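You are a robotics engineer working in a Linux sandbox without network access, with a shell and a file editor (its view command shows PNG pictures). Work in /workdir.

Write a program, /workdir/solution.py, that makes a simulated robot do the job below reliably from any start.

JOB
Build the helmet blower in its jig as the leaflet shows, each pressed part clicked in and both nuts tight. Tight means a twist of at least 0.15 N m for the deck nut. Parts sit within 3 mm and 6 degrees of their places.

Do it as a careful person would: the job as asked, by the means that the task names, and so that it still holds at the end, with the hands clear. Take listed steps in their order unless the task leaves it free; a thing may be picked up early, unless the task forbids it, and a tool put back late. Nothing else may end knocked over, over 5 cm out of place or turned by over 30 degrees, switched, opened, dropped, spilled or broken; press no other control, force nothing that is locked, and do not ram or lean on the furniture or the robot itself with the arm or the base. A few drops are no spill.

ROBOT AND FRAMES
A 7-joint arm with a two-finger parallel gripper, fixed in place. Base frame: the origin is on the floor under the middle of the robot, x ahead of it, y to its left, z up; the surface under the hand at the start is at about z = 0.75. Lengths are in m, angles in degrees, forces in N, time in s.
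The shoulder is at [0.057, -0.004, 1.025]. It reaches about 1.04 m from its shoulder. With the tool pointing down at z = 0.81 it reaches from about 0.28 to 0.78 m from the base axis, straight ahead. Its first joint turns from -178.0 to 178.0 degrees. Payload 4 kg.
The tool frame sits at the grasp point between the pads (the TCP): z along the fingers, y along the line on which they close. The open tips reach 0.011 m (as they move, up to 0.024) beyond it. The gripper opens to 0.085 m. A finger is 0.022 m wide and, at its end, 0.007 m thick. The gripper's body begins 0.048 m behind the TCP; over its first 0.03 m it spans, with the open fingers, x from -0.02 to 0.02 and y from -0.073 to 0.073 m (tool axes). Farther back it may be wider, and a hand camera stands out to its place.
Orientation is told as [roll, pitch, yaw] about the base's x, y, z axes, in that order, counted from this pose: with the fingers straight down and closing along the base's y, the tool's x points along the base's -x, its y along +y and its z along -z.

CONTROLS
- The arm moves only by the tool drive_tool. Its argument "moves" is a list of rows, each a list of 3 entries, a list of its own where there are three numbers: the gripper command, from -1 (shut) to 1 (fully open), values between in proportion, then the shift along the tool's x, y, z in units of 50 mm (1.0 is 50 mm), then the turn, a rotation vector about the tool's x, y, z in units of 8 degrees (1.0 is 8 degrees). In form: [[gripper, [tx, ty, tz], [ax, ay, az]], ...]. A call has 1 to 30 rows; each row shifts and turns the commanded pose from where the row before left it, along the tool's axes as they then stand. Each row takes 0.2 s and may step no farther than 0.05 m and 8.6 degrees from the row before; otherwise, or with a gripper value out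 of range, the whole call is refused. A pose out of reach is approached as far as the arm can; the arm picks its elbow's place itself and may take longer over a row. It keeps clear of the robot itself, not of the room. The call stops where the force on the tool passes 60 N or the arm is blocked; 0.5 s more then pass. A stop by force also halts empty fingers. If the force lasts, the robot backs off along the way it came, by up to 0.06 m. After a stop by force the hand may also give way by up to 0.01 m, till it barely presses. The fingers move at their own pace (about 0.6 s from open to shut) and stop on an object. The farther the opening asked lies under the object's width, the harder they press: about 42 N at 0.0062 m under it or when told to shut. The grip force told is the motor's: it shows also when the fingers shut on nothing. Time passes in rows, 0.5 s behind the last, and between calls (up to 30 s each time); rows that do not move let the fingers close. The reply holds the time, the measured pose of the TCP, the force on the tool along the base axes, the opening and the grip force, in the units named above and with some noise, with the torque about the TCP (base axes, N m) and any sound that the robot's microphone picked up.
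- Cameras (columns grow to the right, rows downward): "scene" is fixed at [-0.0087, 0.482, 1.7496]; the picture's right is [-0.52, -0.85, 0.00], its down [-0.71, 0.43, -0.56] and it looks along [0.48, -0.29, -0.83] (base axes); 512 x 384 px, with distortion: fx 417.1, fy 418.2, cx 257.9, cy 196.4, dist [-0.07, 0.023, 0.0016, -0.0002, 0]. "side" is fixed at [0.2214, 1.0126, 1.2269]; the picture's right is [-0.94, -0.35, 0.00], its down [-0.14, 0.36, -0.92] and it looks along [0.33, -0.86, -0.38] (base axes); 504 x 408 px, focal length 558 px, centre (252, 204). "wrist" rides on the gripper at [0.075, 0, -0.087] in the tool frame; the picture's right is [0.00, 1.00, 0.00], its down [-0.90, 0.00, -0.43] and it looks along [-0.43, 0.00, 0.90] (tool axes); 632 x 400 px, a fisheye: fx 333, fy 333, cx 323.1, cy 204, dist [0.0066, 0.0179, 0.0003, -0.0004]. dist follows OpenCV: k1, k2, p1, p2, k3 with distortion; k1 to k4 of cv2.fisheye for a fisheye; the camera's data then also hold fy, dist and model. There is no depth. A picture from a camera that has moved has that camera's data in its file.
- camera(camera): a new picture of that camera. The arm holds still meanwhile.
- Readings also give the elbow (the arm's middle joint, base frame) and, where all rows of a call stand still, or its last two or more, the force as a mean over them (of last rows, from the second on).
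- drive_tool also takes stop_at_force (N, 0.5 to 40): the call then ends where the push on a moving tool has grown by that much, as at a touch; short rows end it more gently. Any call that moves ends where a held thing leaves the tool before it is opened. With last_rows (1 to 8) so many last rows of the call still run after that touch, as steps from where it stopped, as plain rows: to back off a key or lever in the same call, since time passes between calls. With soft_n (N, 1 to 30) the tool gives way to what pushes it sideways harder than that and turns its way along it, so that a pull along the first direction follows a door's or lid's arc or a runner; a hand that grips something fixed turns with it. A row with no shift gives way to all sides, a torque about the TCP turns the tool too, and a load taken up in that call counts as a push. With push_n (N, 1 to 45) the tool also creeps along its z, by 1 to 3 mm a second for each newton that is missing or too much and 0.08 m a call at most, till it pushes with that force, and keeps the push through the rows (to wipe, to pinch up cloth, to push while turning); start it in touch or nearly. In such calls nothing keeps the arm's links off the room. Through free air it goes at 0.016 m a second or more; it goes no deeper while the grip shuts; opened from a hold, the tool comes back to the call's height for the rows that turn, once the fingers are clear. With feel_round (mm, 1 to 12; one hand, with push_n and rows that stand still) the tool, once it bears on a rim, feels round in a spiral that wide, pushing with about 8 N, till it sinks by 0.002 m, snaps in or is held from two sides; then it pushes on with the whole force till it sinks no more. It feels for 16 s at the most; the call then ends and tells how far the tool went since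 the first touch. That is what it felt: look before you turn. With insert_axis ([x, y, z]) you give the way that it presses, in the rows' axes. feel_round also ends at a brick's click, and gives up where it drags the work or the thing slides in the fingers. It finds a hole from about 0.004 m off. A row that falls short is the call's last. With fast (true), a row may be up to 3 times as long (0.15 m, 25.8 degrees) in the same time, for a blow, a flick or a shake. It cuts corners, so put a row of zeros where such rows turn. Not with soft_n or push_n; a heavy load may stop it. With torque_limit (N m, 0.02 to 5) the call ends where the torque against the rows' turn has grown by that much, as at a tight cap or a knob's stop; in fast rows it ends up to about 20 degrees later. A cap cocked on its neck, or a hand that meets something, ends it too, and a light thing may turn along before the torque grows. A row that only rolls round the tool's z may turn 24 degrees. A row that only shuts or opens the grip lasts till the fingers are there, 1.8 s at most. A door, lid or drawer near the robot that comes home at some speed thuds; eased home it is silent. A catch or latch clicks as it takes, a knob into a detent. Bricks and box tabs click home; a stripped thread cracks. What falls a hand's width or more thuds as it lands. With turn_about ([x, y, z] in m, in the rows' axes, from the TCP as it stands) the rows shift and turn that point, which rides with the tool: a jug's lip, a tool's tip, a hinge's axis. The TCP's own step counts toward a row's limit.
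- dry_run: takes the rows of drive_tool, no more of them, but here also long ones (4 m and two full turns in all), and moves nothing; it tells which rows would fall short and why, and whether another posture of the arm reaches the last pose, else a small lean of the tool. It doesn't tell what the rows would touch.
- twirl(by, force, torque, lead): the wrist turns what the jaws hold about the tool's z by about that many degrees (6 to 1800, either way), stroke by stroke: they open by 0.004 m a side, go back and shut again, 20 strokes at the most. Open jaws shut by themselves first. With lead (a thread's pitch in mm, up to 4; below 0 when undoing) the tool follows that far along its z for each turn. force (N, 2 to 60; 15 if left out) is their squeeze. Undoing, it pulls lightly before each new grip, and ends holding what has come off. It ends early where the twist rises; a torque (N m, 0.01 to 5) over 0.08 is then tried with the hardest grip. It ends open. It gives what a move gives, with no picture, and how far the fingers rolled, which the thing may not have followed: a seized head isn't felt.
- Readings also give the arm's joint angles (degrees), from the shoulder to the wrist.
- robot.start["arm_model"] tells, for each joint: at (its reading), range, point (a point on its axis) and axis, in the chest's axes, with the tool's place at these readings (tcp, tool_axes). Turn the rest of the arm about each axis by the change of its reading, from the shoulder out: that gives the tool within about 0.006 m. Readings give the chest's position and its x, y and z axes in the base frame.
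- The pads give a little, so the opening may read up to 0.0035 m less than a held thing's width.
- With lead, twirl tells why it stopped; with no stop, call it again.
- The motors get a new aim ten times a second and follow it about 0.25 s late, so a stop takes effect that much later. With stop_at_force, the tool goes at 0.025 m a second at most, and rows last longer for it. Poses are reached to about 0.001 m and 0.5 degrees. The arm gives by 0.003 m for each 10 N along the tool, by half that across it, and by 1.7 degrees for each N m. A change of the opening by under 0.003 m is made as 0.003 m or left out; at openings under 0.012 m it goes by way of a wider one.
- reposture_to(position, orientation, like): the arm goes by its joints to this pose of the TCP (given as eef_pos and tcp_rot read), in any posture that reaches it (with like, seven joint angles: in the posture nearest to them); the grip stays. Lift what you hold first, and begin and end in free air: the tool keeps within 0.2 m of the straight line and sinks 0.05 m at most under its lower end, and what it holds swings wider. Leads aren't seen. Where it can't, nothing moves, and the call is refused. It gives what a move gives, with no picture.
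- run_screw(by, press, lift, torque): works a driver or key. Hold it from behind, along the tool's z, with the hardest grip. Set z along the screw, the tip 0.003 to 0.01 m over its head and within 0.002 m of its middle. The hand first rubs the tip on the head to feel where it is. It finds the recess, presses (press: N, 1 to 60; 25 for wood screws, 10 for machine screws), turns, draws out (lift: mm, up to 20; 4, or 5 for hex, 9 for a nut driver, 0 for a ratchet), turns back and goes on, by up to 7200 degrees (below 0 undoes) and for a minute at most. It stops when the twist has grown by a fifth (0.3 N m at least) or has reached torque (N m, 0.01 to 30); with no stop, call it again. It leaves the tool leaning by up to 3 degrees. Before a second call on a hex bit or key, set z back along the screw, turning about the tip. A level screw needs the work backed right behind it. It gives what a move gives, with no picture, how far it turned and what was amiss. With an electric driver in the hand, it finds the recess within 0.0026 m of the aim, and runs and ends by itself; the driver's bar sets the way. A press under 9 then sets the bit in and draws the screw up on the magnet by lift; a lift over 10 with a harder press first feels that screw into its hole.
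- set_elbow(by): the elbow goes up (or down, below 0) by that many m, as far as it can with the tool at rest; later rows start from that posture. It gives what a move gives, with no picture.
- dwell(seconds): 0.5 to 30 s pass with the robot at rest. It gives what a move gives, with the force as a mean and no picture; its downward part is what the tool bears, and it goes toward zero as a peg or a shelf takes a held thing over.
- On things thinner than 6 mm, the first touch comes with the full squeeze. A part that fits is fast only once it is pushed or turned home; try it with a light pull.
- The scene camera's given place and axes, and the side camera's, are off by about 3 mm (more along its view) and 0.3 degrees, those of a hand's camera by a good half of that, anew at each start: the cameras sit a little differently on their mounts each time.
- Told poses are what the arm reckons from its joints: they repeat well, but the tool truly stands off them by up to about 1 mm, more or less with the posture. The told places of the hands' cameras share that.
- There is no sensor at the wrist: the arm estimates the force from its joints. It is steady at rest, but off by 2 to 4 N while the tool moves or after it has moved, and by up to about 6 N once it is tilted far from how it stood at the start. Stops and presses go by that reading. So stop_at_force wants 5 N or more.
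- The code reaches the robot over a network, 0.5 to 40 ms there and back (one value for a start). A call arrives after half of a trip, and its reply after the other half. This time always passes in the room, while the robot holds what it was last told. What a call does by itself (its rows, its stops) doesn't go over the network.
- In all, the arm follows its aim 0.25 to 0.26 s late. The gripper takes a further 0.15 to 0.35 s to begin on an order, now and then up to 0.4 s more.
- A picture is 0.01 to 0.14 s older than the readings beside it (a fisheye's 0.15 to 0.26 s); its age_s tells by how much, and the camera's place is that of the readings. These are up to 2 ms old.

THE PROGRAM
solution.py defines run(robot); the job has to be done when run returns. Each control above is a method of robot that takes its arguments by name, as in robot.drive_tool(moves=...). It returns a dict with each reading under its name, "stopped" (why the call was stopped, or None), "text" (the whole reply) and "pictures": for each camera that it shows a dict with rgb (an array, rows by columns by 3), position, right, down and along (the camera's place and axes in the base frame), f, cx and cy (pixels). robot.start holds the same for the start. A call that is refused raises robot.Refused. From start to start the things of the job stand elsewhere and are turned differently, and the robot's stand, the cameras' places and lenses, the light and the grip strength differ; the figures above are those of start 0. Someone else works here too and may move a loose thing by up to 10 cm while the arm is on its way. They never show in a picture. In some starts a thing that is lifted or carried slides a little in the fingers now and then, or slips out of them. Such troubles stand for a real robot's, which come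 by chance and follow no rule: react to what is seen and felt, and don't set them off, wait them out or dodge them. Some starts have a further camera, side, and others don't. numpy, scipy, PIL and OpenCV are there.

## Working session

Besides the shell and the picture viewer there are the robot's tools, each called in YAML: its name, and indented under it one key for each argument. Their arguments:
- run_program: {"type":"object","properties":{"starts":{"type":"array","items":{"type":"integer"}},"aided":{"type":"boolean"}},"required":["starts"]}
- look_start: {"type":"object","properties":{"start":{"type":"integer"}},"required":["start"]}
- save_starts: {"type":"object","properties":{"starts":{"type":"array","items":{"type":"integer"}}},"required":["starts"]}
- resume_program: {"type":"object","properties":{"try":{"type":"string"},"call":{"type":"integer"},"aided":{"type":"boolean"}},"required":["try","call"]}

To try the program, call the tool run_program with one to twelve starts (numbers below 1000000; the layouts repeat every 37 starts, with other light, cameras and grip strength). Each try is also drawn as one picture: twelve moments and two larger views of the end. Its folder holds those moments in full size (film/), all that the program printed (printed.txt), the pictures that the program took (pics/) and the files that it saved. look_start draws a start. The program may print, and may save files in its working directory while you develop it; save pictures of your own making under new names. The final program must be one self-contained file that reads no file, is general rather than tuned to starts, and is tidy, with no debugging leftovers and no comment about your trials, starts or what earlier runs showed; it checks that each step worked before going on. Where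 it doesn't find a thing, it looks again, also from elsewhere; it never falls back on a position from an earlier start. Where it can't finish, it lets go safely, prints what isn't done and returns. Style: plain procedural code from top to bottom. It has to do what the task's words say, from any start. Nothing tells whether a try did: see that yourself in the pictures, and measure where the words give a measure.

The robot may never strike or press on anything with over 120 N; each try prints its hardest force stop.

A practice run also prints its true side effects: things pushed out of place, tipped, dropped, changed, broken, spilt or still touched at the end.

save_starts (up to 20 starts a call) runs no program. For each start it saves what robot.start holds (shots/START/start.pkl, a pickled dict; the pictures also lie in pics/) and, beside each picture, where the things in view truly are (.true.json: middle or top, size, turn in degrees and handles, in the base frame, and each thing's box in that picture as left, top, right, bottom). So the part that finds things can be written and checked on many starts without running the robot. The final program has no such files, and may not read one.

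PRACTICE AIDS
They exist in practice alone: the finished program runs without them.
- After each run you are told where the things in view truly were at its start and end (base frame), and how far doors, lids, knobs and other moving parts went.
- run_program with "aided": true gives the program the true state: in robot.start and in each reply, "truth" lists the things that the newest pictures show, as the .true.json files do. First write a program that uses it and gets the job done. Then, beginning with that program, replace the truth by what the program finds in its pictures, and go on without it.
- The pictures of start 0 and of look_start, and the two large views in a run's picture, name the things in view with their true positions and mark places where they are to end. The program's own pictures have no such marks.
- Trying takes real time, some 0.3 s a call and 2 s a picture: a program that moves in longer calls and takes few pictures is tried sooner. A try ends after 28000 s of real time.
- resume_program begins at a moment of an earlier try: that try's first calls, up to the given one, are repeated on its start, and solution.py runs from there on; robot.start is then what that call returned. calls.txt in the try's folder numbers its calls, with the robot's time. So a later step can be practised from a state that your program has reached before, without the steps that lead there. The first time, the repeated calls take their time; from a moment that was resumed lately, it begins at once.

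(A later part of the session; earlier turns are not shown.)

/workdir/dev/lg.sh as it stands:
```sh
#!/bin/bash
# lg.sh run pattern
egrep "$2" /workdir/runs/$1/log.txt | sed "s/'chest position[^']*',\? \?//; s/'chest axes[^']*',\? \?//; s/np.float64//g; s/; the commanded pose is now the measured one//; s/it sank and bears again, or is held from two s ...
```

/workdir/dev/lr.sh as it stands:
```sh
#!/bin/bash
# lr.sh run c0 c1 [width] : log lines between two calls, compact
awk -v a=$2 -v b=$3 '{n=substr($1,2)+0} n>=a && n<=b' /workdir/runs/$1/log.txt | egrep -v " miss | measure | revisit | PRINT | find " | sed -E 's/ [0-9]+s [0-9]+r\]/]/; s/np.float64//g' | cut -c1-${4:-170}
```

```bash
cd /workdir; for s in 105 107 108 109 110 85 86 87 88 91 92 94; do echo "== $s"; dev/lg.sh 014_start$s "DROP|fallen|TROUBLE the|STUCK|plan.*None|way out|topple" 150 | head -24; done; grep -h peakMB runs/014_*/log.txt | sed 's/.*peakMB//' | sort -n | tail -3
```

```text
== 105
[53 101s 210r] TROUBLE the base is not seen where it was None
[76 138s 298r] TROUBLE the base is not seen where it was None
[131 232s 476r] DROP right nut at (-216.1,-34.4,132.2 yaw116.4 tilt180.0) end (-156.6,-27.0,131.5 yaw100.6 tilt179.8) None ['heard: thud']
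[147 253s 518r] fallen right nut 0.59 ('(-242.0,-39.3,-1.9 yaw75.0 tilt8.6)', 'T(0.0,-1.4,-2.1 z[0.756, 0.768] tilt0 yaw-148.0)')
[208 389s 774r] DROP timer wheel at (261.1,-151.7,132.1 yaw59.5 tilt180.0) end (183.6,-115.7,132.9 yaw69.6 tilt179.8) None []
[253 469s 897r] DROP heater ring at (-0.0,-0.1,151.7 yaw75.0 tilt180.0) end (-0.1,0.2,133.0 yaw75.0 tilt180.0) None []
[269 493s 943r] fallen heater ring 0.56 ('(49.1,6.5,72.8 yaw133.7 tilt35.1)', 'T(0.5,-0.8,-0.9 z[0.815, 0.869] tilt35 yaw-102.0)')
[329 620s 1151r] DROP duct at (89.1,7.4,204.7 yaw70.7 tilt179.9) end (-0.3,-0.4,205.0 yaw74.9 tilt179.9) None []
[355 668s 1223r] way out [-6. -6.] 0.848528137423857 17.952074754433273
[404 778s 1446r] DROP guard at (0.0,-2.3,215.8 yaw90.0 tilt169.1) end (0.5,-1.9,198.0 yaw90.0 tilt169.2) None []
[420 803s 1561r] fallen guard 0.28 ('(11.6,2.3,177.3 yaw84.4 tilt169.1)', 'T(-1.4,-0.6,-10.7 z[0.908, 0.944] tilt0 yaw-91.0)')
[442 861s 1712r] fallen guard 0.26 ('(13.0,-0.1,176.5 yaw-77.4 tilt175.8)', 'T(0.6,0.3,-11.7 z[0.908, 0.944] tilt0 yaw-91.0)')
[470 918s 1794r] STUCK the guard can not be found
[485 956s 1841r] DROP prop 1 at (29.6,43.8,276.9 yaw79.5 tilt180.0) end (70.8,47.3,243.4 yaw75.0 tilt179.8) None ['heard: thud']
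[501 981s 1899r] fallen prop 1 0.49 ('(1.2,41.3,61.7 yaw134.8 tilt0.1)', 'T(-0.0,-0.8,0.1 z[0.818, 0.903] tilt0 yaw167.0)')
[527 1052s 2003r] fallen prop 1 0.57 ('(105.7,78.5,8.6 yaw117.0 tilt94.5)', 'T(0.2,-2.1,0.3 z[0.747, 0.775] tilt93 yaw73.0)')
[604 1218s 2241r] DROP prop 2 at (-390.6,9.3,178.3 yaw120.0 tilt180.0) end (-350.5,14.2,208.2 yaw116.2 tilt179.9) None []
[625 1256s 2294r] plan prop 2 None
[685 1390s 2453r] TROUBLE the arm did not get where it was sent stopped in row 20: the held thing left the tool
[757 1531s 2643r] DROP left nut at (-433.1,27.2,213.2 yaw135.1 tilt180.0) end (-348.3,20.6,213.0 yaw141.5 tilt179.8) None []
[809 1609s 2776r] TROUBLE the left nut does not go in None
[852 1705s 2992r] STUCK end of practice
== 107
[52 98s 196r] DROP motor at (-0.1,0.3,145.4 yaw120.0 tilt179.9) end (-0.6,0.3,62.2 yaw120.1 tilt179.8) None ['heard: thud']
[68 126s 277r] fallen motor 0.46 ('(31.4,-11.7,18.4 yaw-17.3 tilt90.2)', 'T(-0.8,-0.6,-0.7 z[0.754, 0.796] tilt90 yaw-62.0)')
[82 193s 386r] way out [0. 3.] 0.30000000000000004 1.324848285977866
[139 302s 573r] DROP fan at (128.9,-25.3,148.3 yaw81.1 tilt179.9) end (42.5,-8.5,147.7 yaw87.1 tilt179.7) None ['heard: thud']
[192 401s 759r] DROP right filter at (70.2,0.0,134.5 yaw-0.0 tilt179.8) end (70.1,-0.4,70.9 yaw-0.2 tilt179.6) None []
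[272 562s 1007r] DROP timer at (30.0,-44.5,133.2 yaw90.0 tilt179.9) end (29.9,-45.0,72.4 yaw90.0 tilt179.9) None []
[368 748s 1299r] DROP cutout at (10.9,-55.1,145.2 yaw87.7 tilt179.8) end (-30.0,-43.6,106.5 yaw90.1 tilt179.8) None ['heard: thud']
[454 906s 1545r] DROP left filter at (114.2,29.4,149.7 yaw46.9 tilt180.0) end (92.8,26.2,149.6 yaw62.4 tilt179.9) None ['heard: thud']
[523 1049s 1784r] DROP deck at (-89.8,-18.3,177.4 yaw104.5 tilt179.9) end (-59.9,-12.6,177.8 yaw119.7 tilt179.9) None []
[539 1070s 1836r] fallen deck 0.65 ('(-74.6,-12.9,23.9 yaw-51.0 tilt22.2)', 'T(-1.1,-0.1,0.3 z[0.756, 0.857] tilt22 yaw174.0)')
[554 1136s 1914r] way out [0. 3.] 0.30000000000000004 2.435893090482248
[580 1182s 1985r] STUCK end of practice
== 108
[50 90s 196r] DROP motor at (70.2,-22.5,145.4 yaw67.5 tilt179.9) end (-0.1,0.4,145.3 yaw60.0 tilt179.9) None []
[66 118s 259r] fallen motor 0.5 ('(105.9,-28.8,12.9 yaw-26.6 tilt88.2)', 'T(-1.7,1.1,-1.3 z[0.754, 0.788] tilt90 yaw109.0)')
[125 244s 487r] DROP fan at (214.9,-41.8,118.2 yaw59.9 tilt180.0) end (172.1,-33.0,148.3 yaw66.0 tilt179.8) None []
[181 341s 688r] DROP right filter at (127.1,-3.2,149.5 yaw22.3 tilt180.0) end (90.3,-1.7,149.5 yaw7.6 tilt179.8) None ['heard: thud']
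[252 483s 914r] TROUBLE the arm did not get where it was sent stopped in row 7: the held thing left the tool
[279 530s 992r] TROUBLE the arm did not get where it was sent stopped in row 21: the held thing left the tool
[321 610s 1121r] DROP timer at (68.4,-62.1,118.2 yaw94.9 tilt179.8) end (29.5,-44.6,94.7 yaw90.2 tilt179.8) None []
[392 739s 1314r] DROP cutout at (-30.0,-43.5,151.3 yaw90.0 tilt179.9) end (-29.5,-42.9,68.7 yaw89.8 tilt179.8) None ['heard: thud']
[408 764s 1355r] fallen cutout 0.62 ('(-26.1,-9.5,10.9 yaw-164.6 tilt89.4)', 'T(-0.9,1.2,0.3 z[0.76, 0.774] tilt90 yaw150.0)')
[417 787s 1449r] plan cutout None
[417 787s 1449r] STUCK the cutout can not be gripped where it is
[417 787s 1449r] STUCK end of practice
== 109
[65 126s 278r] DROP motor at (119.5,-56.5,139.4 yaw50.0 tilt179.8) end (330.0,-156.7,140.2 yaw32.6 tilt179.8) stopped in row 4: the held thing left th
[81 145s 329r] fallen motor 0.5 ('(359.4,-166.8,9.1 yaw121.6 tilt91.6)', 'T(0.4,0.8,-0.3 z[0.744, 0.786] tilt90 yaw120.0)')
[139 266s 529r] DROP fan at (-0.0,0.1,99.5 yaw90.0 tilt180.0) end (0.2,-0.2,99.7 yaw90.0 tilt180.0) None []
[155 291s 591r] fallen fan 0.56 ('(-42.4,-12.1,26.7 yaw-1.2 tilt175.2)', 'T(-0.1,0.3,1.2 z[0.759, 0.784] tilt178 yaw62.0)')
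[180 357s 690r] plan fan topple c3.1 w54 tipz4.3 m5/5 lean69/51 wrist19/71 to(-487.1,-176.0,17.3 yaw40.1 tilt60.0)
[247 489s 942r] DROP right filter at (70.8,-0.0,151.5 yaw-0.0 tilt179.8) end (70.9,0.4,88.2 yaw0.1 tilt179.8) None []
[263 516s 1067r] fallen right filter 0.44 ('(91.5,-7.8,12.7 yaw-179.7 tilt1.3)', 'T(0.5,1.0,0.6 z[0.768, 0.816] tilt0 yaw90.0)')
[347 717s 1325r] DROP timer at (30.0,-44.2,94.9 yaw90.0 tilt179.8) end (28.9,-44.5,74.6 yaw90.0 tilt179.6) None []
[365 739s 1400r] fallen timer 0.51 ('(21.9,-40.3,12.2 yaw-4.7 tilt0.2)', 'T(-0.2,1.2,0.7 z[0.768, 0.837] tilt0 yaw-95.0)')
[433 890s 1648r] DROP cutout at (10.8,-55.1,145.3 yaw87.3 tilt179.8) end (-29.9,-42.4,107.0 yaw89.8 tilt179.7) None ['heard: thud']
[500 1017s 1822r] DROP left filter at (135.9,33.3,149.5 yaw31.5 tilt180.0) end (114.1,30.5,148.9 yaw47.0 tilt179.9) None ['heard: thud']
[543 1093s 1929r] TROUBLE the arm did not get where it was sent stopped in row 7: the held thing left the tool
[591 1175s 2045r] DROP deck at (-0.3,-0.3,177.4 yaw45.0 tilt179.9) end (-0.3,-0.4,149.9 yaw45.1 tilt179.7) None []
[607 1194s 2091r] fallen deck 0.55 ('(-14.3,-1.7,38.7 yaw4.5 tilt9.9)', 'T(0.3,0.3,0.9 z[0.78, 0.867] tilt10 yaw-86.0)')
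[648 1301s 2221r] STUCK end of practice
== 110
[50 89s 191r] DROP deck at (-106.8,-11.1,177.4 yaw83.0 tilt179.9) end (-64.3,-6.6,177.4 yaw97.8 tilt179.8) None []
[66 109s 249r] fallen deck 0.63 ('(-126.0,-31.7,9.9 yaw-53.1 tilt8.3)', 'T(0.7,0.1,0.2 z[0.756, 0.834] tilt8 yaw-143.0)')
[82 174s 362r] TROUBLE the arm did not get where it was sent stopped in row 5: the held thing left the tool
[109 225s 458r] TROUBLE the arm did not get where it was sent stopped in row 8: the held thing left the tool
[170 329s 653r] DROP timer wheel at (381.9,-78.0,124.0 yaw75.0 tilt177.8) end (293.6,-69.5,123.8 yaw78.7 tilt178.1) None []
[215 406s 775r] DROP heater ring at (80.1,13.7,152.1 yaw60.0 tilt179.9) end (-0.1,0.2,152.0 yaw75.1 tilt179.8) None []
[236 446s 886r] plan heater ring None
[243 492s 940r] TROUBLE the motor is not seen where it was None
[255 512s 1015r] plan heater ring None
[275 578s 1171r] plan heater ring None
[297 647s 1297r] plan heater ring None
[317 715s 1479r] plan heater ring None
[317 715s 1479r] STUCK the heater ring can not be gripped where it is
[354 814s 1618r] DROP duct at (87.9,-6.9,181.9 yaw71.2 tilt180.0) end (0.4,-1.0,184.5 yaw75.0 tilt179.8) None ['heard: thud']
[370 840s 1687r] fallen duct 0.0 ('(-284.4,133.4,31.2 yaw112.5 tilt51.3)', 'T(-372.0,-173.1,787.6 z[-0.013, 0.068] tilt90 yaw161.0)')
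[386 880s 1762r] fallen duct 0.0 ('(-284.4,133.4,31.2 yaw112.5 tilt51.3)', 'T(-372.0,-173.1,787.6 z[-0.013, 0.068] tilt90 yaw161.0)')
[414 927s 1829r] STUCK the duct can not be found
== 85
[65 129s 272r] DROP motor at (280.7,-132.8,139.2 yaw36.7 tilt179.9) end (200.8,-94.6,139.3 yaw43.2 tilt179.8) None ['heard: thud']
[114 214s 427r] DROP fan at (36.0,-6.5,134.3 yaw67.5 tilt179.9) end (0.1,0.9,100.1 yaw74.9 tilt179.9) None []
[130 241s 482r] fallen fan 0.52 ('(28.2,-28.2,27.6 yaw-71.2 tilt145.4)', 'T(0.5,-0.0,0.8 z[0.745, 0.804] tilt147 yaw-161.0)')
[142 278s 551r] plan fan topple c6.5 w54 tipz7.1 m5/5 lean43/44 wrist70/7 to(352.9,-176.0,17.3 yaw40.1 tilt60.0)
[147 300s 582r] way out [-3.  9.] 2.5044649718965686 2.776920106574918
[149 305s 592r] TROUBLE the arm did not get where it was sent stopped in row 10: the held thing left the tool
[164 325s 636r] fallen fan 0.53 ('(101.1,-49.9,22.8 yaw6.4 tilt155.1)', 'T(0.9,0.4,0.0 z[0.745, 0.793] tilt156 yaw-139.0)')
[173 357s 684r] plan fan topple c4.6 w54 tipz1.4 m5/5 lean53/51 wrist-61/55 to(238.4,-160.8,17.3 yaw-80.0 tilt60.0)
[179 378s 708r] TROUBLE the fingers did not close on the fan as they should None
[205 440s 813r] plan fan topple c3.0 w54 tipz4.3 m5/5 lean69/51 wrist-20/-72 to(367.1,-176.0,17.3 yaw140.1 tilt60.0)
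[228 482s 909r] fallen fan 0.19 ('(18.6,23.2,-4.4 yaw-126.7 tilt77.8)', 'T(201.7,359.1,-7.1 z[0.75, 0.772] tilt0 yaw-174.0)')
[252 546s 1064r] fallen fan 0.28 ('(382.0,-175.0,15.6 yaw-142.3 tilt72.5)', 'T(5.3,-2.4,13.7 z[0.75, 0.772] tilt0 yaw-174.0)')
[317 684s 1256r] DROP right filter at (71.2,-0.0,134.5 yaw-0.0 tilt179.9) end (71.6,0.0,70.1 yaw0.2 tilt179.9) None []
[333 709s 1393r] fallen right filter 0.52 ('(79.4,1.8,18.0 yaw-7.8 tilt22.5)', 'T(0.4,-0.9,1.0 z[0.769, 0.821] tilt22 yaw82.0)')
[402 887s 1657r] DROP timer at (30.0,-44.0,133.2 yaw90.0 tilt180.0) end (30.5,-43.4,71.4 yaw89.7 tilt179.8) None []
[418 907s 1707r] fallen timer 0.64 ('(43.8,-45.2,21.4 yaw72.1 tilt79.4)', 'T(-0.1,-0.9,-0.3 z[0.767, 0.8] tilt80 yaw73.0)')
[433 962s 1778r] way out [3. 6.] 1.5489172523114303 12.587945093134739
[437 968s 1793r] TROUBLE the timer did not come up None
[442 974s 1807r] TROUBLE the arm did not get where it was sent stopped in row 8: the held thing left the tool
[506 1092s 1982r] DROP cutout at (9.3,-52.4,150.0 yaw90.1 tilt158.1) end (-29.7,-52.1,108.1 yaw90.1 tilt158.0) None ['heard: thud']
[569 1206s 2155r] TROUBLE the cutout does not click in this way up None
[581 1227s 2177r] way out [3. 0.] 2.3491253887832158 2.351936281368125
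[652 1360s 2346r] DROP left filter at (-70.5,-0.0,150.1 yaw-0.0 tilt180.0) end (-70.8,0.8,69.8 yaw0.1 tilt179.9) None []
[668 1380s 2381r] fallen left filter 0.73 ('(-97.5,61.3,24.3 yaw-48.6 tilt90.8)', 'T(0.5,0.1,-0.0 z[0.774, 0.786] tilt90 yaw88.0)')
== 86
[88 162s 379r] DROP right nut at (52.0,0.0,114.6 yaw45.0 tilt179.9) end (-119.5,-13.5,138.6 yaw71.9 tilt179.4) stopped in row 9: the held thing left t
[141 270s 622r] DROP timer wheel at (265.4,-6.0,154.2 yaw95.5 tilt157.5) end (186.1,-20.8,153.7 yaw88.7 tilt158.1) None ['heard: thud']
[157 293s 666r] fallen timer wheel 0.69 ('(264.5,5.1,11.3 yaw25.7 tilt85.2)', 'T(0.1,-1.6,1.3 z[0.752, 0.783] tilt86 yaw172.0)')
[166 317s 721r] plan timer wheel None
[190 389s 823r] plan timer wheel topple c3.9 w23 tipz10.2 m5/5 lean6/55 wrist-32/43 to(299.7,-233.9,0.5 yaw84.7 tilt35.0)
[193 401s 838r] TROUBLE the timer wheel is no longer where it was None
[204 423s 876r] plan timer wheel topple c3.9 w23 tipz10.2 m5/5 lean5/55 wrist-33/43 to(299.7,-233.9,0.5 yaw84.7 tilt35.0)
[206 431s 887r] TROUBLE the timer wheel is no longer where it was None
[217 453s 925r] plan timer wheel topple c3.9 w23 tipz10.2 m5/5 lean5/55 wrist-33/43 to(299.7,-233.9,0.5 yaw85.0 tilt35.0)
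[219 460s 934r] TROUBLE the timer wheel is no longer where it was None
[233 498s 994r] plan timer wheel topple c3.9 w23 tipz10.2 m5/5 lean5/55 wrist-33/43 to(299.7,-233.9,0.5 yaw85.2 tilt35.0)
[235 506s 1005r] TROUBLE the timer wheel is no longer where it was None
[246 529s 1053r] plan timer wheel topple c3.9 w23 tipz10.2 m5/5 lean5/55 wrist-33/43 to(299.7,-233.9,0.5 yaw84.8 tilt35.0)
[248 538s 1065r] TROUBLE the timer wheel is no longer where it was None
[264 580s 1121r] plan timer wheel topple c3.9 w23 tipz10.2 m5/5 lean5/55 wrist-32/43 to(299.7,-233.9,0.5 yaw84.9 tilt35.0)
[266 588s 1130r] TROUBLE the timer wheel is no longer where it was None
[277 610s 1170r] plan timer wheel topple c3.9 w23 tipz10.2 m5/5 lean5/55 wrist-33/43 to(299.7,-233.9,0.5 yaw84.8 tilt35.0)
[279 619s 1179r] TROUBLE the timer wheel is no longer where it was None
[295 660s 1234r] plan timer wheel topple c3.9 w23 tipz10.2 m5/5 lean5/55 wrist-32/43 to(299.7,-233.9,0.5 yaw84.9 tilt35.0)
[297 667s 1241r] TROUBLE the timer wheel is no longer where it was None
[308 689s 1276r] plan timer wheel topple c3.9 w23 tipz10.2 m5/5 lean5/55 wrist-33/43 to(299.7,-233.9,0.5 yaw85.0 tilt35.0)
[310 698s 1285r] TROUBLE the timer wheel is no longer where it was None
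[321 720s 1321r] plan timer wheel topple c3.9 w23 tipz10.2 m5/5 lean5/55 wrist-33/43 to(299.7,-233.9,0.5 yaw85.2 tilt35.0)
[323 728s 1331r] TROUBLE the timer wheel is no longer where it was None
== 87
[52 97s 219r] DROP motor at (35.0,-11.1,145.5 yaw60.0 tilt180.0) end (-0.4,-0.1,104.8 yaw60.3 tilt179.9) None ['heard: thud']
[68 123s 312r] fallen motor 0.15 ('(-131.6,187.8,-16.8 yaw-164.8 tilt9.3)', 'T(674.0,-291.1,698.6 z[0.04, 0.081] tilt90 yaw-2.0)')
[92 174s 453r] fallen motor 0.02 ('(328.0,114.5,32.3 yaw27.7 tilt107.8)', 'T(291.6,-585.0,720.8 z[0.04, 0.081] tilt90 yaw-2.0)')
[120 230s 561r] STUCK the motor can not be found
[120 230s 561r] STUCK end of practice
== 88
[50 105s 259r] DROP motor at (-0.1,0.3,145.2 yaw120.0 tilt179.9) end (-0.1,0.6,62.0 yaw119.9 tilt179.9) None ['heard: thud']
[66 133s 327r] fallen motor 0.58 ('(30.7,-18.3,34.5 yaw-30.4 tilt159.2)', 'T(3.9,4.1,-13.8 z[0.757, 0.812] tilt22 yaw-92.0)')
[144 300s 595r] DROP fan at (78.2,-25.1,148.2 yaw92.4 tilt180.0) end (-0.1,0.0,148.2 yaw105.0 tilt179.9) None ['heard: thud']
[202 418s 822r] DROP right filter at (71.1,0.0,134.6 yaw-0.0 tilt180.0) end (70.8,-0.3,70.4 yaw0.1 tilt179.8) None ['heard: thud']
[218 445s 871r] fallen right filter 0.63 ('(93.7,17.8,11.7 yaw179.5 tilt19.1)', 'T(0.7,0.4,0.3 z[0.756, 0.824] tilt20 yaw-90.0)')
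[286 599s 1110r] DROP timer at (152.6,-78.4,133.4 yaw92.5 tilt179.9) end (70.9,-55.9,134.1 yaw91.1 tilt179.9) None ['heard: thud']
[351 711s 1277r] DROP cutout at (97.9,-74.9,145.2 yaw82.3 tilt179.9) end (12.3,-54.4,144.5 yaw87.6 tilt179.9) None ['heard: thud']
[406 822s 1445r] DROP left filter at (16.0,13.7,149.6 yaw117.4 tilt179.9) end (-5.6,10.9,149.8 yaw132.8 tilt179.9) None []
[475 942s 1659r] DROP deck at (-85.3,0.2,177.3 yaw105.0 tilt179.9) end (0.6,-0.2,177.7 yaw104.9 tilt179.9) None []
[491 962s 1709r] fallen deck 0.57 ('(-110.5,0.2,18.7 yaw1.4 tilt12.8)', 'T(0.1,-0.0,0.5 z[0.756, 0.851] tilt13 yaw-89.0)')
[506 1023s 1788r] way out [0. 3.] 0.30000000000000004 1.2197067846505192
[534 1072s 1873r] STUCK end of practice
== 91
[52 92s 218r] DROP deck at (-31.3,-0.9,177.4 yaw120.3 tilt179.8) end (0.5,0.3,178.0 yaw134.9 tilt180.0) None []
[68 111s 294r] fallen deck 0.59 ('(-26.1,-0.4,32.1 yaw-11.5 tilt0.3)', 'T(0.3,0.7,1.0 z[0.788, 0.847] tilt0 yaw-146.0)')
[99 205s 438r] TROUBLE the arm did not get where it was sent stopped in row 1: the held thing left the tool
[126 246s 514r] TROUBLE the arm did not get where it was sent stopped in row 1: the held thing left the tool
[187 351s 700r] DROP timer wheel at (30.0,-43.9,115.7 yaw90.0 tilt179.9) end (30.0,-42.8,116.1 yaw89.9 tilt179.9) None []
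[203 376s 751r] fallen timer wheel 0.72 ('(31.3,-41.8,72.4 yaw15.3 tilt174.8)', 'T(0.2,2.1,-3.0 z[0.818, 0.832] tilt0 yaw-46.0)')
[254 486s 909r] DROP heater ring at (152.8,14.6,151.7 yaw55.0 tilt179.9) end (76.2,7.2,151.7 yaw65.0 tilt179.9) None ['heard: thud']
[321 604s 1134r] DROP duct at (266.3,23.3,195.1 yaw62.2 tilt168.7) end (176.9,14.3,194.8 yaw66.3 tilt169.0) None ['heard: thud']
[337 627s 1196r] fallen duct 0.47 ('(367.4,170.5,22.3 yaw-153.6 tilt90.3)', 'T(0.3,0.6,-1.7 z[0.739, 0.82] tilt90 yaw-19.0)')
[397 768s 1413r] DROP guard at (-1.4,-5.1,217.5 yaw75.0 tilt158.1) end (-1.2,-4.4,198.5 yaw74.8 tilt158.0) None []
[413 792s 1492r] fallen guard 0.52 ('(124.6,126.4,21.7 yaw-78.0 tilt89.6)', 'T(0.5,2.4,-0.9 z[0.738, 0.819] tilt90 yaw57.0)')
[428 848s 1568r] plan guard topple c3.0 w57 tipz8.1 m5/5 lean28/22 wrist32/-1 to(64.9,-159.4,9.8 yaw-111.5 tilt40.0)
[432 860s 1586r] TROUBLE the fingers met something on the way down to the guard stopped in row 6: the force on the tool changed by as much as was aske
[444 886s 1645r] plan guard topple c3.0 w57 tipz8.1 m5/5 lean28/22 wrist32/-1 to(64.9,-159.4,9.8 yaw-112.1 tilt40.0)
[448 905s 1663r] TROUBLE the fingers met something on the way down to the guard stopped in row 7: the force on the tool changed by as much as was aske
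[460 931s 1718r] plan guard topple c3.0 w57 tipz8.1 m5/5 lean28/22 wrist32/-1 to(64.9,-159.4,9.8 yaw-111.4 tilt40.0)
[464 952s 1743r] TROUBLE the fingers met something on the way down to the guard stopped in row 7: the force on the tool changed by as much as was aske
[476 979s 1790r] plan guard topple c3.0 w57 tipz8.1 m5/5 lean28/22 wrist32/-1 to(64.9,-159.4,9.8 yaw-111.6 tilt40.0)
[543 1117s 2005r] DROP prop 1 at (-335.2,7.3,313.4 yaw104.9 tilt179.9) end (-246.5,11.0,314.0 yaw98.1 tilt179.9) None ['heard: thud']
[613 1248s 2185r] DROP prop 2 at (-110.0,42.1,202.1 yaw93.8 tilt180.0) end (-69.9,46.4,177.5 yaw89.8 tilt180.0) None ['heard: thud']
[668 1347s 2314r] TROUBLE the arm did not get where it was sent stopped in row 7: the held thing left the tool
[688 1380s 2365r] plan left nut topple c3.0 w22 tipz4.8 m5/5 lean28/27 wrist9/-1 to(-418.0,-172.8,0.3 yaw-144.8 tilt35.0)
[723 1452s 2456r] DROP left nut at (-177.4,-54.9,222.3 yaw135.0 tilt169.5) end (-96.0,-16.8,222.8 yaw144.9 tilt169.1) None ['heard: thud']
[759 1522s 2546r] STUCK end of practice
== 92
[84 144s 334r] DROP deck at (-21.4,-7.8,177.2 yaw67.9 tilt179.9) end (0.5,-0.6,150.4 yaw59.9 tilt179.8) None []
[100 162s 402r] fallen deck 0.57 ('(-52.6,-5.8,18.5 yaw20.1 tilt0.1)', 'T(-0.8,-0.7,1.1 z[0.774, 0.833] tilt0 yaw-70.0)')
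[171 320s 669r] DROP right nut at (52.2,0.2,138.4 yaw45.0 tilt180.0) end (52.0,0.3,113.4 yaw45.2 tilt179.9) None []
[187 344s 713r] fallen right nut 0.52 ('(21.1,-5.5,76.4 yaw90.3 tilt2.6)', 'T(-1.3,-0.3,-0.5 z[0.833, 0.845] tilt0 yaw23.0)')
[244 482s 970r] DROP timer wheel at (30.0,-43.3,139.2 yaw90.0 tilt179.9) end (30.1,-44.2,116.8 yaw90.0 tilt179.7) None []
[306 594s 1149r] DROP heater ring at (0.0,0.1,151.5 yaw75.0 tilt179.9) end (-0.1,0.7,133.1 yaw74.8 tilt179.9) None []
[322 619s 1196r] fallen heater ring 0.58 ('(49.5,5.3,73.4 yaw91.4 tilt33.8)', 'T(-0.5,-0.8,-0.0 z[0.815, 0.869] tilt33 yaw-51.0)')
[383 741s 1412r] fallen duct 0.05 ('(339.4,35.4,24.8 yaw175.5 tilt52.0)', 'T(-4.9,14.4,7.6 z[0.756, 0.846] tilt0 yaw-90.0)')
[395 782s 1500r] fallen duct 0.06 ('(335.1,38.3,19.1 yaw176.3 tilt52.0)', 'T(-2.4,18.8,1.8 z[0.756, 0.846] tilt0 yaw-90.0)')
[426 842s 1600r] STUCK the duct can not be found
[443 882s 1651r] TROUBLE the arm did not get where it was sent None
== 94
[80 168s 359r] DROP motor at (0.1,-0.3,139.3 yaw120.0 tilt179.9) end (0.2,-0.6,61.5 yaw119.8 tilt179.8) None []
[96 196s 450r] fallen motor 0.49 ('(-12.4,-7.2,26.8 yaw28.8 tilt109.6)', 'T(-1.1,0.6,0.2 z[0.753, 0.799] tilt111 yaw-153.0)')
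[169 377s 742r] DROP fan at (-0.1,0.2,148.2 yaw105.0 tilt180.0) end (-0.2,-0.2,99.5 yaw104.7 tilt179.8) None []
[185 403s 802r] fallen fan 0.51 ('(5.8,-35.6,26.2 yaw-78.3 tilt147.9)', 'T(-0.3,0.3,0.5 z[0.745, 0.801] tilt147 yaw-168.0)')
[194 432s 847r] plan fan topple c4.6 w54 tipz2.8 m5/5 lean25/65 wrist-33/-27 to(-355.4,-178.1,17.3 yaw119.9 tilt60.0)
[200 451s 870r] TROUBLE the fingers did not close on the fan as they should None
[217 489s 928r] way out [0. 0.] 1.2921107330381123 1.2921107330381123
[227 507s 963r] plan fan topple c3.0 w54 tipz4.3 m5/5 lean69/51 wrist22/72 to(-367.2,-176.0,17.3 yaw39.8 tilt60.0)
[286 619s 1159r] DROP right filter at (71.0,-0.0,134.5 yaw-0.0 tilt179.9) end (71.2,0.2,70.5 yaw0.0 tilt180.0) None []
[385 811s 1438r] DROP timer at (70.9,-55.3,133.3 yaw90.9 tilt179.9) end (30.4,-43.5,101.9 yaw90.0 tilt179.8) None []
[451 927s 1631r] DROP cutout at (-30.0,-44.6,151.0 yaw90.0 tilt179.9) end (-29.8,-44.2,67.6 yaw89.8 tilt179.9) None ['heard: thud']
[467 954s 1678r] fallen cutout 0.59 ('(-10.7,-33.6,10.3 yaw158.9 tilt36.5)', 'T(-0.8,0.4,0.8 z[0.759, 0.796] tilt35 yaw-111.0)')
[477 981s 1724r] plan cutout None
[477 981s 1724r] STUCK the cutout can not be gripped where it is
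[477 981s 1724r] STUCK end of practice
 366
 366
 366
```

```bash
cd /workdir; for s in 105 107 108 109 110 85 86 87 88 91 92 94; do echo -n "$s: "; grep -h peakMB runs/014_start$s/log.txt | sed 's/.*peakMB//' | tr '\n' ' '; echo; done; grep -h " host " runs/014_*/log.txt | awk '{print $5}' | sort -n | tr '\n' ' '; echo; dev/lr.sh 014_start105 40 80; echo; awk '{n=substr($1,2)+0} n>=355 && n<=445' runs/014_start92/log.txt | egrep -v " miss | revisit " | cut -c1-220
```

```text
105:  235  235  235  235  235  235  360  360  360 
107:  241  241  241  241  241  241  241 
108:  233  233  233  233  233 
109:  242  242  242  242  242  242  242 
110:  239  239  239  239  239  289 
85:  234  234  366  366  366  366  366 
86:  232  232  232  232  232  232  232 
87:  239 
88:  239  239  239  239  239  239  239 
91:  241  241  241  241  241  241  241  241  241 
92:  306  306  306  306  306  327 
94:  239  239  239  239  239 
0.0 0.0 0.51 0.55 0.56 0.57 0.57 0.57 0.58 0.59 0.59 0.6 0.6 0.6 0.61 0.62 0.62 0.62 0.62 0.62 0.63 0.63 0.63 0.64 0.64 0.65 0.65 0.65 0.65 0.66 0.66 0.66 0.66 0.66 0.67 0.67 0.67 0.67 0.67 0.67 0.67 0.68 0.69 0.7 0.7 0.71 0.71 0.71 0.71 0.71 0.72 0.72 0.72 0.72 0.73 0.73 0.74 0.74 0.75 0.75 0.75 0.75 0.76 0.78 0.81 0.81 0.82 
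[43] inspect deck 0.62 (-203.2,-40.1,0.0 yaw155.4 tilt0.0) moved [-0.4 -0.3 -0.5 0.0 -0.5 -0.1] T(0.3,-1.4,0.4 z[0.756, 0.815] tilt0 yaw20.0)
[43] plan deck seat c1.5 w50 tipz46.0 m5/5 lean0/0 wrist66/-67
[45] hover 0.73 [0.0 0.2 0.0 -0.0 0.0 0.0] T(0.2,-1.2,0.5 z[0.756, 0.815] tilt0 yaw20.0)
[48] grip 48.4 of 50.0 40.5 [0.2 0.1 0.1 0.4 0.1 0.1]
[53] host 0.0 [0.0 0.0 0.0 0.0 0.0 0.0]
[53] TROUBLE the base is not seen where it was None
[59] put -0.1 [0.6, -2.3, -1.4] True T(-1.1,0.4,-0.4 z[0.75, 0.809] tilt0 yaw-115.0)
[66] inspect deck 0.66 (360.1,-248.5,-6.0 yaw20.0 tilt0.0) moved [0.4 0.9 0.0 0.0 0.0 0.0] T(-0.5,-0.4,0.6 z[0.75, 0.809] tilt0 yaw-115.0)
[66] plan deck seat c1.4 w50 tipz46.0 m5/5 lean0/0 wrist32/-37
[68] hover 0.61 [-0.4 -0.1 0.0 -0.0 -0.0 0.1] T(-0.5,0.0,0.6 z[0.75, 0.809] tilt0 yaw-115.0)
[71] grip 48.4 of 50.0 40.3 [-0.2 0.2 -0.0 -0.1 0.2 -0.4]
[76] host 0.0 [0.0 0.0 0.0 0.0 0.0 0.0]
[76] TROUBLE the base is not seen where it was None
[80] put 0.1 [-1.5, -0.6, 1.2] True T(-1.1,0.4,-0.4 z[0.75, 0.809] tilt0 yaw-155.0)

[359 702s 1303r] host 0.71 [1.0 -0.4 0.0 0.0 0.0 -0.3]
[360 703s 1305r] lined [0.4 0.1 -0.0 0.2 0.0 -0.3] T(-0.3,-0.3,0.3 z[0.84, 0.87] tilt0 yaw-93.0)
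[361 707s 1312r] entered -0.1 of 15.0 [0.6 0.3 0.1 0.1 0.0 0.2] [-0.8, -0.3, 3.1] False T(-0.2,-0.7,0.0 z[0.818, 0.848] tilt0 yaw-93.0)
[362 708s 1316r] pressed 0 -0.1 [0.6 0.3 0.1 -0.0 0.0 0.2] [-1.7, 0.2, 7.4] False T(-0.2,-0.7,0.0 z[0.818, 0.848] tilt0 yaw-93.0)
[365 712s 1323r] CHECKPOINT duct peakMB 306
[370 721s 1337r] measure 0.45(320.1,41.8,0.4 yaw-0.0 tilt0.2) 0.53(319.7,41.7,0.0 yaw0.0 tilt0.0)
[370 721s 1337r] inspect duct 0.53 (319.7,41.7,0.0 yaw0.0 tilt0.0) moved [-0.8 0.2 0.8 0.0 -0.0 -0.0] T(-1.5,-1.2,0.1 z[0.756, 0.846] tilt0 yaw-90.0)
[370 721s 1337r] MISSED cutout 0.14 (267.0,-33.7,7.0 yaw43.2 tilt89.8) T(-1.1,-1.2,0.2 z[0.756, 0.77] tilt90 yaw-138.0)
[383 741s 1380r] find duct 0.75/0.42(319.3,41.7,0.1 yaw0.0 tilt0.4) 0.33/0.07 0.32/0.06 0.28/0.10 0.27/0.09 0.27/0.11 0.25/0.07 0.25/0.11 0.25/0.03 0.24/0.09
[383 741s 1412r] fallen duct 0.05 ('(339.4,35.4,24.8 yaw175.5 tilt52.0)', 'T(-4.9,14.4,7.6 z[0.756, 0.846] tilt0 yaw-90.0)')
[395 782s 1482r] find duct 0.76/0.41(319.4,41.6,0.3 yaw-0.0 tilt0.4) 0.34/0.05 0.34/0.07 0.27/0.05 0.25/0.13 0.25/0.07 0.24/0.01 0.24/0.03 0.23/0.05 0.23/0.07
[395 782s 1500r] fallen duct 0.06 ('(335.1,38.3,19.1 yaw176.3 tilt52.0)', 'T(-2.4,18.8,1.8 z[0.756, 0.846] tilt0 yaw-90.0)')
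[426 842s 1600r] find duct 0.80/0.28 0.39/0.04 0.35/0.02 0.31/0.04 0.30/0.03 0.27/0.02 0.27/0.05 0.26/0.05 0.26/0.03 0.25/0.01
[426 842s 1600r] STUCK the duct can not be found
[428 854s 1611r] CHECKPOINT guard peakMB 327
[434 866s 1628r] measure 0.41(446.3,31.1,-1.1 yaw35.5 tilt10.6) 0.48(446.3,31.1,-1.1 yaw35.4 tilt10.5)
[434 866s 1628r] inspect guard 0.48 (446.3,31.1,-1.1 yaw35.4 tilt10.5) moved [0.5 -0.7 0.2 -0.5 0.1 -0.7] T(-2.0,-1.1,-0.2 z[0.747, 0.798] tilt11 yaw34.0)
[443 882s 1651r] PRINT Trying again: the arm did not get where it was sent
[443 882s 1651r] TROUBLE the arm did not get where it was sent None
```

```bash
cd /workdir; cat src/40_vision.py src/45_search.py
```

```text
# ---------------------------------------------------------------- pictures

def project(view, points):
    """Pixels of points given in the camera's frame."""
    x, y, z = points[..., 0], points[..., 1], points[..., 2]
    k = view["dist"]
    if view["model"] == "fisheye":
        r = np.hypot(x, y) + 1e-12
        t = np.arctan2(r, z)
        t2 = t * t
        s = t * (1 + t2 * (k[0] + t2 * (k[1] + t2 * (k[2] + t2 * k[3])))) / r
        a, b = x * s, y * s
    else:
        a, b = np.clip(x / np.maximum(z, 1e-3), -1.2, 1.2), np.clip(y / np.maximum(z, 1e-3), -1.2, 1.2)
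        r2 = a * a + b * b
        s = 1 + r2 * (k[0] + r2 * (k[1] + r2 * k[4]))
        a, b = a * s + 2 * k[2] * a * b + k[3] * (r2 + 2 * a * a), b * s + k[2] * (r2 + 2 * b * b) + 2 * k[3] * a * b
    return np.stack([view["f"] * a + view["cx"], view["fy"] * b + view["cy"]], -1)


def softened(rgb):
    return cv2.GaussianBlur(16 * np.sqrt(np.asarray(rgb, np.float32)), (0, 0), 0.6)


def make_view(picture):
    view = {"fy": picture["f"], "dist": np.zeros(5), "model": "radial", **picture}
    axes = Rotation.from_matrix(np.array([picture["right"], picture["down"], picture["along"]], float).T)
    view["told"] = view["T"] = pose(picture["position"], axes.as_matrix())
    view["image"] = softened(picture["rgb"])
    view["grain"] = float(np.percentile(norm(np.diff(view["image"][::4], axis=1)), 40))
    view["hand"] = []
    return view


def bare(view):
    """A view without what was worked out from it, for keeping."""
    return {key: value for key, value in view.items() if key not in ("image", "maps", "hsv", "free", "new")}


def look():
    """A picture from the wrist camera, with the camera's place corrected and the fingers' places noted."""
    view = make_view(S.robot.camera(camera="wrist")["pictures"]["wrist"])
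    view["T"], view["tool"], view["time"] = view["told"] @ S.mount, S.tool, S.reply["t"]
    view["hand"] = [(S.tool @ T, prisms) for T, prisms in fingers(S.width)]
    return view


def sample(image, pixels):
    pixels = pixels.astype(np.float32)
    return cv2.remap(image, pixels[..., 0], pixels[..., 1], cv2.INTER_LINEAR, borderMode=cv2.BORDER_REPLICATE)


def in_sight(view, points, blockers):
    """Which points (base frame) lie in the picture with no finger or other thing in the way."""
    eye = view["T"][:3, 3]
    pixels = project(view, apply(inv(view["T"]), points))
    ok = np.all((pixels > 6) & (pixels < np.array(view["image"].shape[1::-1]) - 7), axis=1)
    nearer = points + 3 * MM * unit(eye - points)
    for T, prisms in view["hand"] + blockers:
        i = np.nonzero(ok)[0]
        back = inv(T)
        ok[i] = ~hidden(prisms, apply(back, nearer[i]), apply(back, eye), 1.0 * MM)
    return ok


def blockers_near(point, skip=()):
    return [(T, model["solids"]) for T, model in things(skip) + [(S.jig, FILTER_STANDS)]
            if norm(apply(T, model["middle"]) - point) < model["reach"] + 0.15]


def things(skip=()):
    """Pose and model of all that stands on the bench, as far as it is known."""
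    known = [part for part in S.parts if part.T is not None and part is not S.held and part.name not in skip]
    return [(part.T, SHAPES[part.kind]) for part in known]


# ---------------------------------------------------------------- fitting models to edges

def edges_in_view(model, T, view, blockers):
    points, tangents = visible_edges(model, apply(inv(T), view["T"][:3, 3]))
    ok = in_sight(view, apply(T, points), blockers)
    return points[ok], tangents[ok]


def nearest_edges(view, pixels, normals, span):
    """How far along its normal each pixel lies from an edge in the picture, and how clear that edge is."""
    s = np.arange(-span - 3, span + 3.01, 0.5)
    line = pixels[:, None] + s[None, :, None] * normals[:, None]
    side = np.c_[-normals[:, 1], normals[:, 0]][:, None]
    profile = sum(sample(view["image"], line + o * side) for o in (-1.5, 0, 1.5)) / 3
    slope = norm(profile[:, 2:] - profile[:, :-2])
    mid = slope[:, 5:-5]
    sharp = np.maximum(mid - np.minimum(slope[:, :-10], slope[:, 10:]) - view["grain"], 0)
    merit = ((mid >= slope[:, 4:-6]) & (mid > slope[:, 6:-4])) * sharp / (sharp + 3) * np.exp(-(s[6:-6] / span) ** 2)
    i, k = np.arange(len(pixels)), merit.argmax(1)
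    a, b, c = slope[i, k + 4], slope[i, k + 5], slope[i, k + 6]
    offset = s[k + 6] + np.clip(0.25 * (a - c) / np.minimum(a - 2 * b + c, -1e-6), -0.5, 0.5)
    return offset, (merit[i, k] > 0) * sharp[i, k] / (sharp[i, k] + 1.5)


def pixel_slopes(view, points, tangents):
    """For edge points in the base frame: their pixels, how these move with the points, and the edges' ways there."""
    pixels = project(view, apply(inv(view["T"]), points[:, None] + 1e-5 * np.eye(4, 3, -1)))
    slopes = (pixels[:, 1:] - pixels[:, :1]) / 1e-5
    return pixels[:, 0], slopes, unit(np.einsum("ni,nij->nj", tangents, slopes))


def edge_equations(view, points, tangents, span):
    """For edge points in the base frame: their misses in pixels, their weights, and the misses' gradients."""
    pixels, slopes, along = pixel_slopes(view, points, tangents)
    normals = np.c_[-along[:, 1], along[:, 0]]
    return (*nearest_edges(view, pixels, normals, span), np.einsum("nij,nj->ni", slopes, normals))


def robust_step(A, miss, weight, prior, offset, span):
    x = np.zeros(A.shape[1])
    for _ in range(4):
        w = weight / (1 + ((miss - A @ x) / (0.3 * span)) ** 2)
        x = np.linalg.solve((A.T * w) @ A + np.diag(prior ** -2.0), (A.T * w) @ miss - offset * prior ** -2.0)
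    return x


def leeway(shifts_mm, turns_degrees):
    return np.r_[np.broadcast_to(shifts_mm, 3) * MM, np.radians(np.broadcast_to(turns_degrees, 3))]


def borne_out(support, slopes):
    """The share of edges that have support, in the level direction where it is least and in all, averaged."""
    facing = (unit(slopes[:, :2]) @ [np.cos(np.arange(8) * np.pi / 8), np.sin(np.arange(8) * np.pi / 8)]) ** 4
    return (support.mean() + (support @ facing / (facing.sum(0) + 0.5)).min()) / 2


def fit(model, guess, views, prior, blockers=(), spans=(6, 4, 3, 2, 1.5, 1.5), axes=np.eye(3)):
    """Draws a model from a guessed pose onto the edges in the views; prior is its leeway along and about the axes.
    Returns the pose and the share of the model's edges that the pictures bear out."""
    frame = pose(apply(guess, model["middle"]), axes)
    x, T, share = np.zeros(6), guess, 0.0
    for span in spans:
        rows = []
        for view in views:
            points, tangents = edges_in_view(model, T, view, list(blockers))
            if len(points) > 8:
                points = apply(T, points)
                miss, weight, slope = edge_equations(view, points, tangents @ T[:3, :3].T, span)
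                arm = points - apply(T, model["middle"])
                rows.append(np.c_[slope @ axes, np.cross(arm, slope) @ axes, miss, weight])
        if not rows:
            return guess, 0.0
        rows = np.vstack(rows)
        step = robust_step(rows[:, :6], rows[:, 6], rows[:, 7] * min(1.0, 150 / len(rows)), prior, x, span)
        share = borne_out(rows[:, 7] * np.exp(-(rows[:, 6] - rows[:, :6] @ step) ** 2), rows[:, :3] @ axes.T)
        x += step
        T = frame @ twist(x) @ inv(frame) @ guess
    return T, share


def calibrate_camera(views, guess):
    """Finds the jig and the wrist camera's seat on its mount together, from several views of the base."""
    model, prior = SHAPES["base"], np.r_[leeway((20, 20, 0.3), (0.1, 0.1, 5)), leeway(2, 0.2)]
    x, T = np.zeros(12), guess
    for span in (6, 5, 4, 3, 2, 1.5, 1.5):
        rows = []
        for view in views:
            view["T"] = view["told"] @ twist(x[6:])
            points, tangents = edges_in_view(model, T, view, [])
            points = apply(T, points)
            miss, weight, slope = edge_equations(view, points, tangents @ T[:3, :3].T, span)
            own, eye = view["T"][:3, :3], view["T"][:3, 3]
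            rows.append(np.c_[slope, np.cross(points - T[:3, 3], slope),
                              -slope @ own, -np.cross(points - eye, slope) @ own, miss, weight])
        rows = np.vstack(rows)
        x += robust_step(rows[:, :12], rows[:, 12], rows[:, 13] * 500 / len(rows), prior, x, span)
        T = pose(guess[:3, 3] + x[:3], twist(x[:6])[:3, :3] @ guess[:3, :3])
    S.mount = twist(x[6:])
    for view in views:
        view["T"] = view["told"] @ S.mount
    return T


# ---------------------------------------------------------------- finding the jig

def guess_jig(view):
    """Where a view shows the long pale mat on the dark bench with the dark base at its middle: (score, pose)."""
    cell = 0.006
    u, v = np.meshgrid(np.arange(-1.1, 1.1, cell), np.arange(0.2, 0.85, cell))
    grey = cv2.GaussianBlur(np.log(view["image"].mean(2) + 10), (0, 0), 0.7)

    def line(rise, length, du, dv):
        mean = cv2.blur(rise, (int(length[0] / cell) | 1, int(length[1] / cell) | 1))
        return np.roll(mean, (-round(dv / cell), -round(du / cell)), (0, 1))

    best = (-np.inf, None)
    for yaw in np.arange(0, 360, 1.5):
        frame = shift(*S.shoulder[:2], BENCH_HEIGHT + 0.006) @ turn("z", yaw)
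        pixels = project(view, apply(inv(view["T"]) @ frame, np.dstack([u, v, 0 * u])))
        seen = np.all((pixels > 0) & (pixels < grey.shape[::-1]), axis=2)
        flat = np.where(seen, sample(grey, pixels), np.nan)
        rise_v, rise_u = (np.nan_to_num(np.clip((np.roll(flat, -1, a) - np.roll(flat, 1, a)) / 0.15, -1, 1)) for a in (0, 1))
        score = (2 * line(rise_v, (0.86, 0), 0, -0.083) - line(rise_v, (0.86, 0), 0, 0.083)
                 + 0.5 * (line(rise_u, (0, 0.15), -0.441, 0) - line(rise_u, (0, 0.15), 0.441, 0))
                 + 0.5 * (line(rise_u, (0, 0.11), 0.09, 0) - line(rise_u, (0, 0.11), -0.09, 0))
                 - line(np.abs(rise_v), (0.8, 0.08), 0, -0.16))
        score[(np.hypot(u, v) > 0.75) | (v < 0.3)] = -np.inf
        i = np.unravel_index(score.argmax(), score.shape)
        if score[i] > best[0]:
            best = (score[i], frame @ shift(u[i], v[i]))
    return best


# ---------------------------------------------------------------- searching for a model near a guess

def gradients(view):
    """How clearly an edge runs through each pixel (0 to 1), and the direction of its normal."""
    smooth = cv2.GaussianBlur(view["image"], (0, 0), 0.7)
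    gx, gy = cv2.Sobel(smooth, -1, 1, 0) / 8, cv2.Sobel(smooth, -1, 0, 1) / 8
    a, b = (gx * gx - gy * gy).sum(2), 2 * (gx * gy).sum(2)
    power = np.hypot(a, b)
    return power / (power + max(4.0, 8 * np.median(power))), np.arctan2(b, a) / 2


def direction_bins(along):
    return np.round(np.arctan2(along[:, 0], -along[:, 1]) / (np.pi / 8)).astype(int) % 8


def edge_maps(view):
    """How clearly an edge of each of eight directions runs through or right by each pixel."""
    if "maps" not in view:
        clear, direction = gradients(view)
        maps = [cv2.dilate(clear * np.cos(direction - k * np.pi / 8) ** 10, np.ones((3, 3))) for k in range(8)]
        view["maps"] = (255 * np.array([cv2.GaussianBlur(m.astype(np.float32), (0, 0), 0.7) for m in maps])).astype(np.uint8)
    return view["maps"]


def slide(model, T, views, shifts, blockers=(), most=90):
    """How well the model's edges meet those of the views, for each shift of the pose T."""
    total, count = np.zeros(len(shifts)), 0.0
    for view in views:
        points, tangents = visible_edges(model, apply(inv(T), view["T"][:3, 3]))
        every = max(1, len(points) // most)
        points, tangents = apply(T, points[::every]), tangents[::every] @ T[:3, :3].T
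        ok = in_sight(view, points, list(blockers))
        if not ok.any():
            continue
        pixels, slopes, along = pixel_slopes(view, points[ok], tangents[ok])
        maps = edge_maps(view)
        u, v = (np.clip(pixels[:, k, None] + slopes[..., k] @ shifts.T + 0.5, 0, maps.shape[2 - k] - 1).astype(int)
                for k in (0, 1))
        total += maps[direction_bins(along)[:, None], v, u].sum(0) / 255 / len(ok)
        count += ok.mean()
    return total / (count + 0.15)


def grid(radius, cell, height=0.0):
    """Shifts up to that far level and up to that far up and down."""
    level, upright = (np.arange(-np.ceil(far / cell), np.ceil(far / cell) + 1) * cell for far in (radius, height))
    return np.stack(np.meshgrid(level, level, upright, indexing="ij"), -1).reshape(-1, 3)


def best_match(model, guesses, views, shifts, blockers=(), most=90):
    """Slides each guessed pose about and returns the outcomes as (score, pose), best first."""
    found = []
    for T in guesses:
        scores = slide(model, T, views, shifts, blockers, most)
        found.append((scores.max(), shift(*shifts[scores.argmax()]) @ T))
    return sorted(found, key=lambda item: -item[0])
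```

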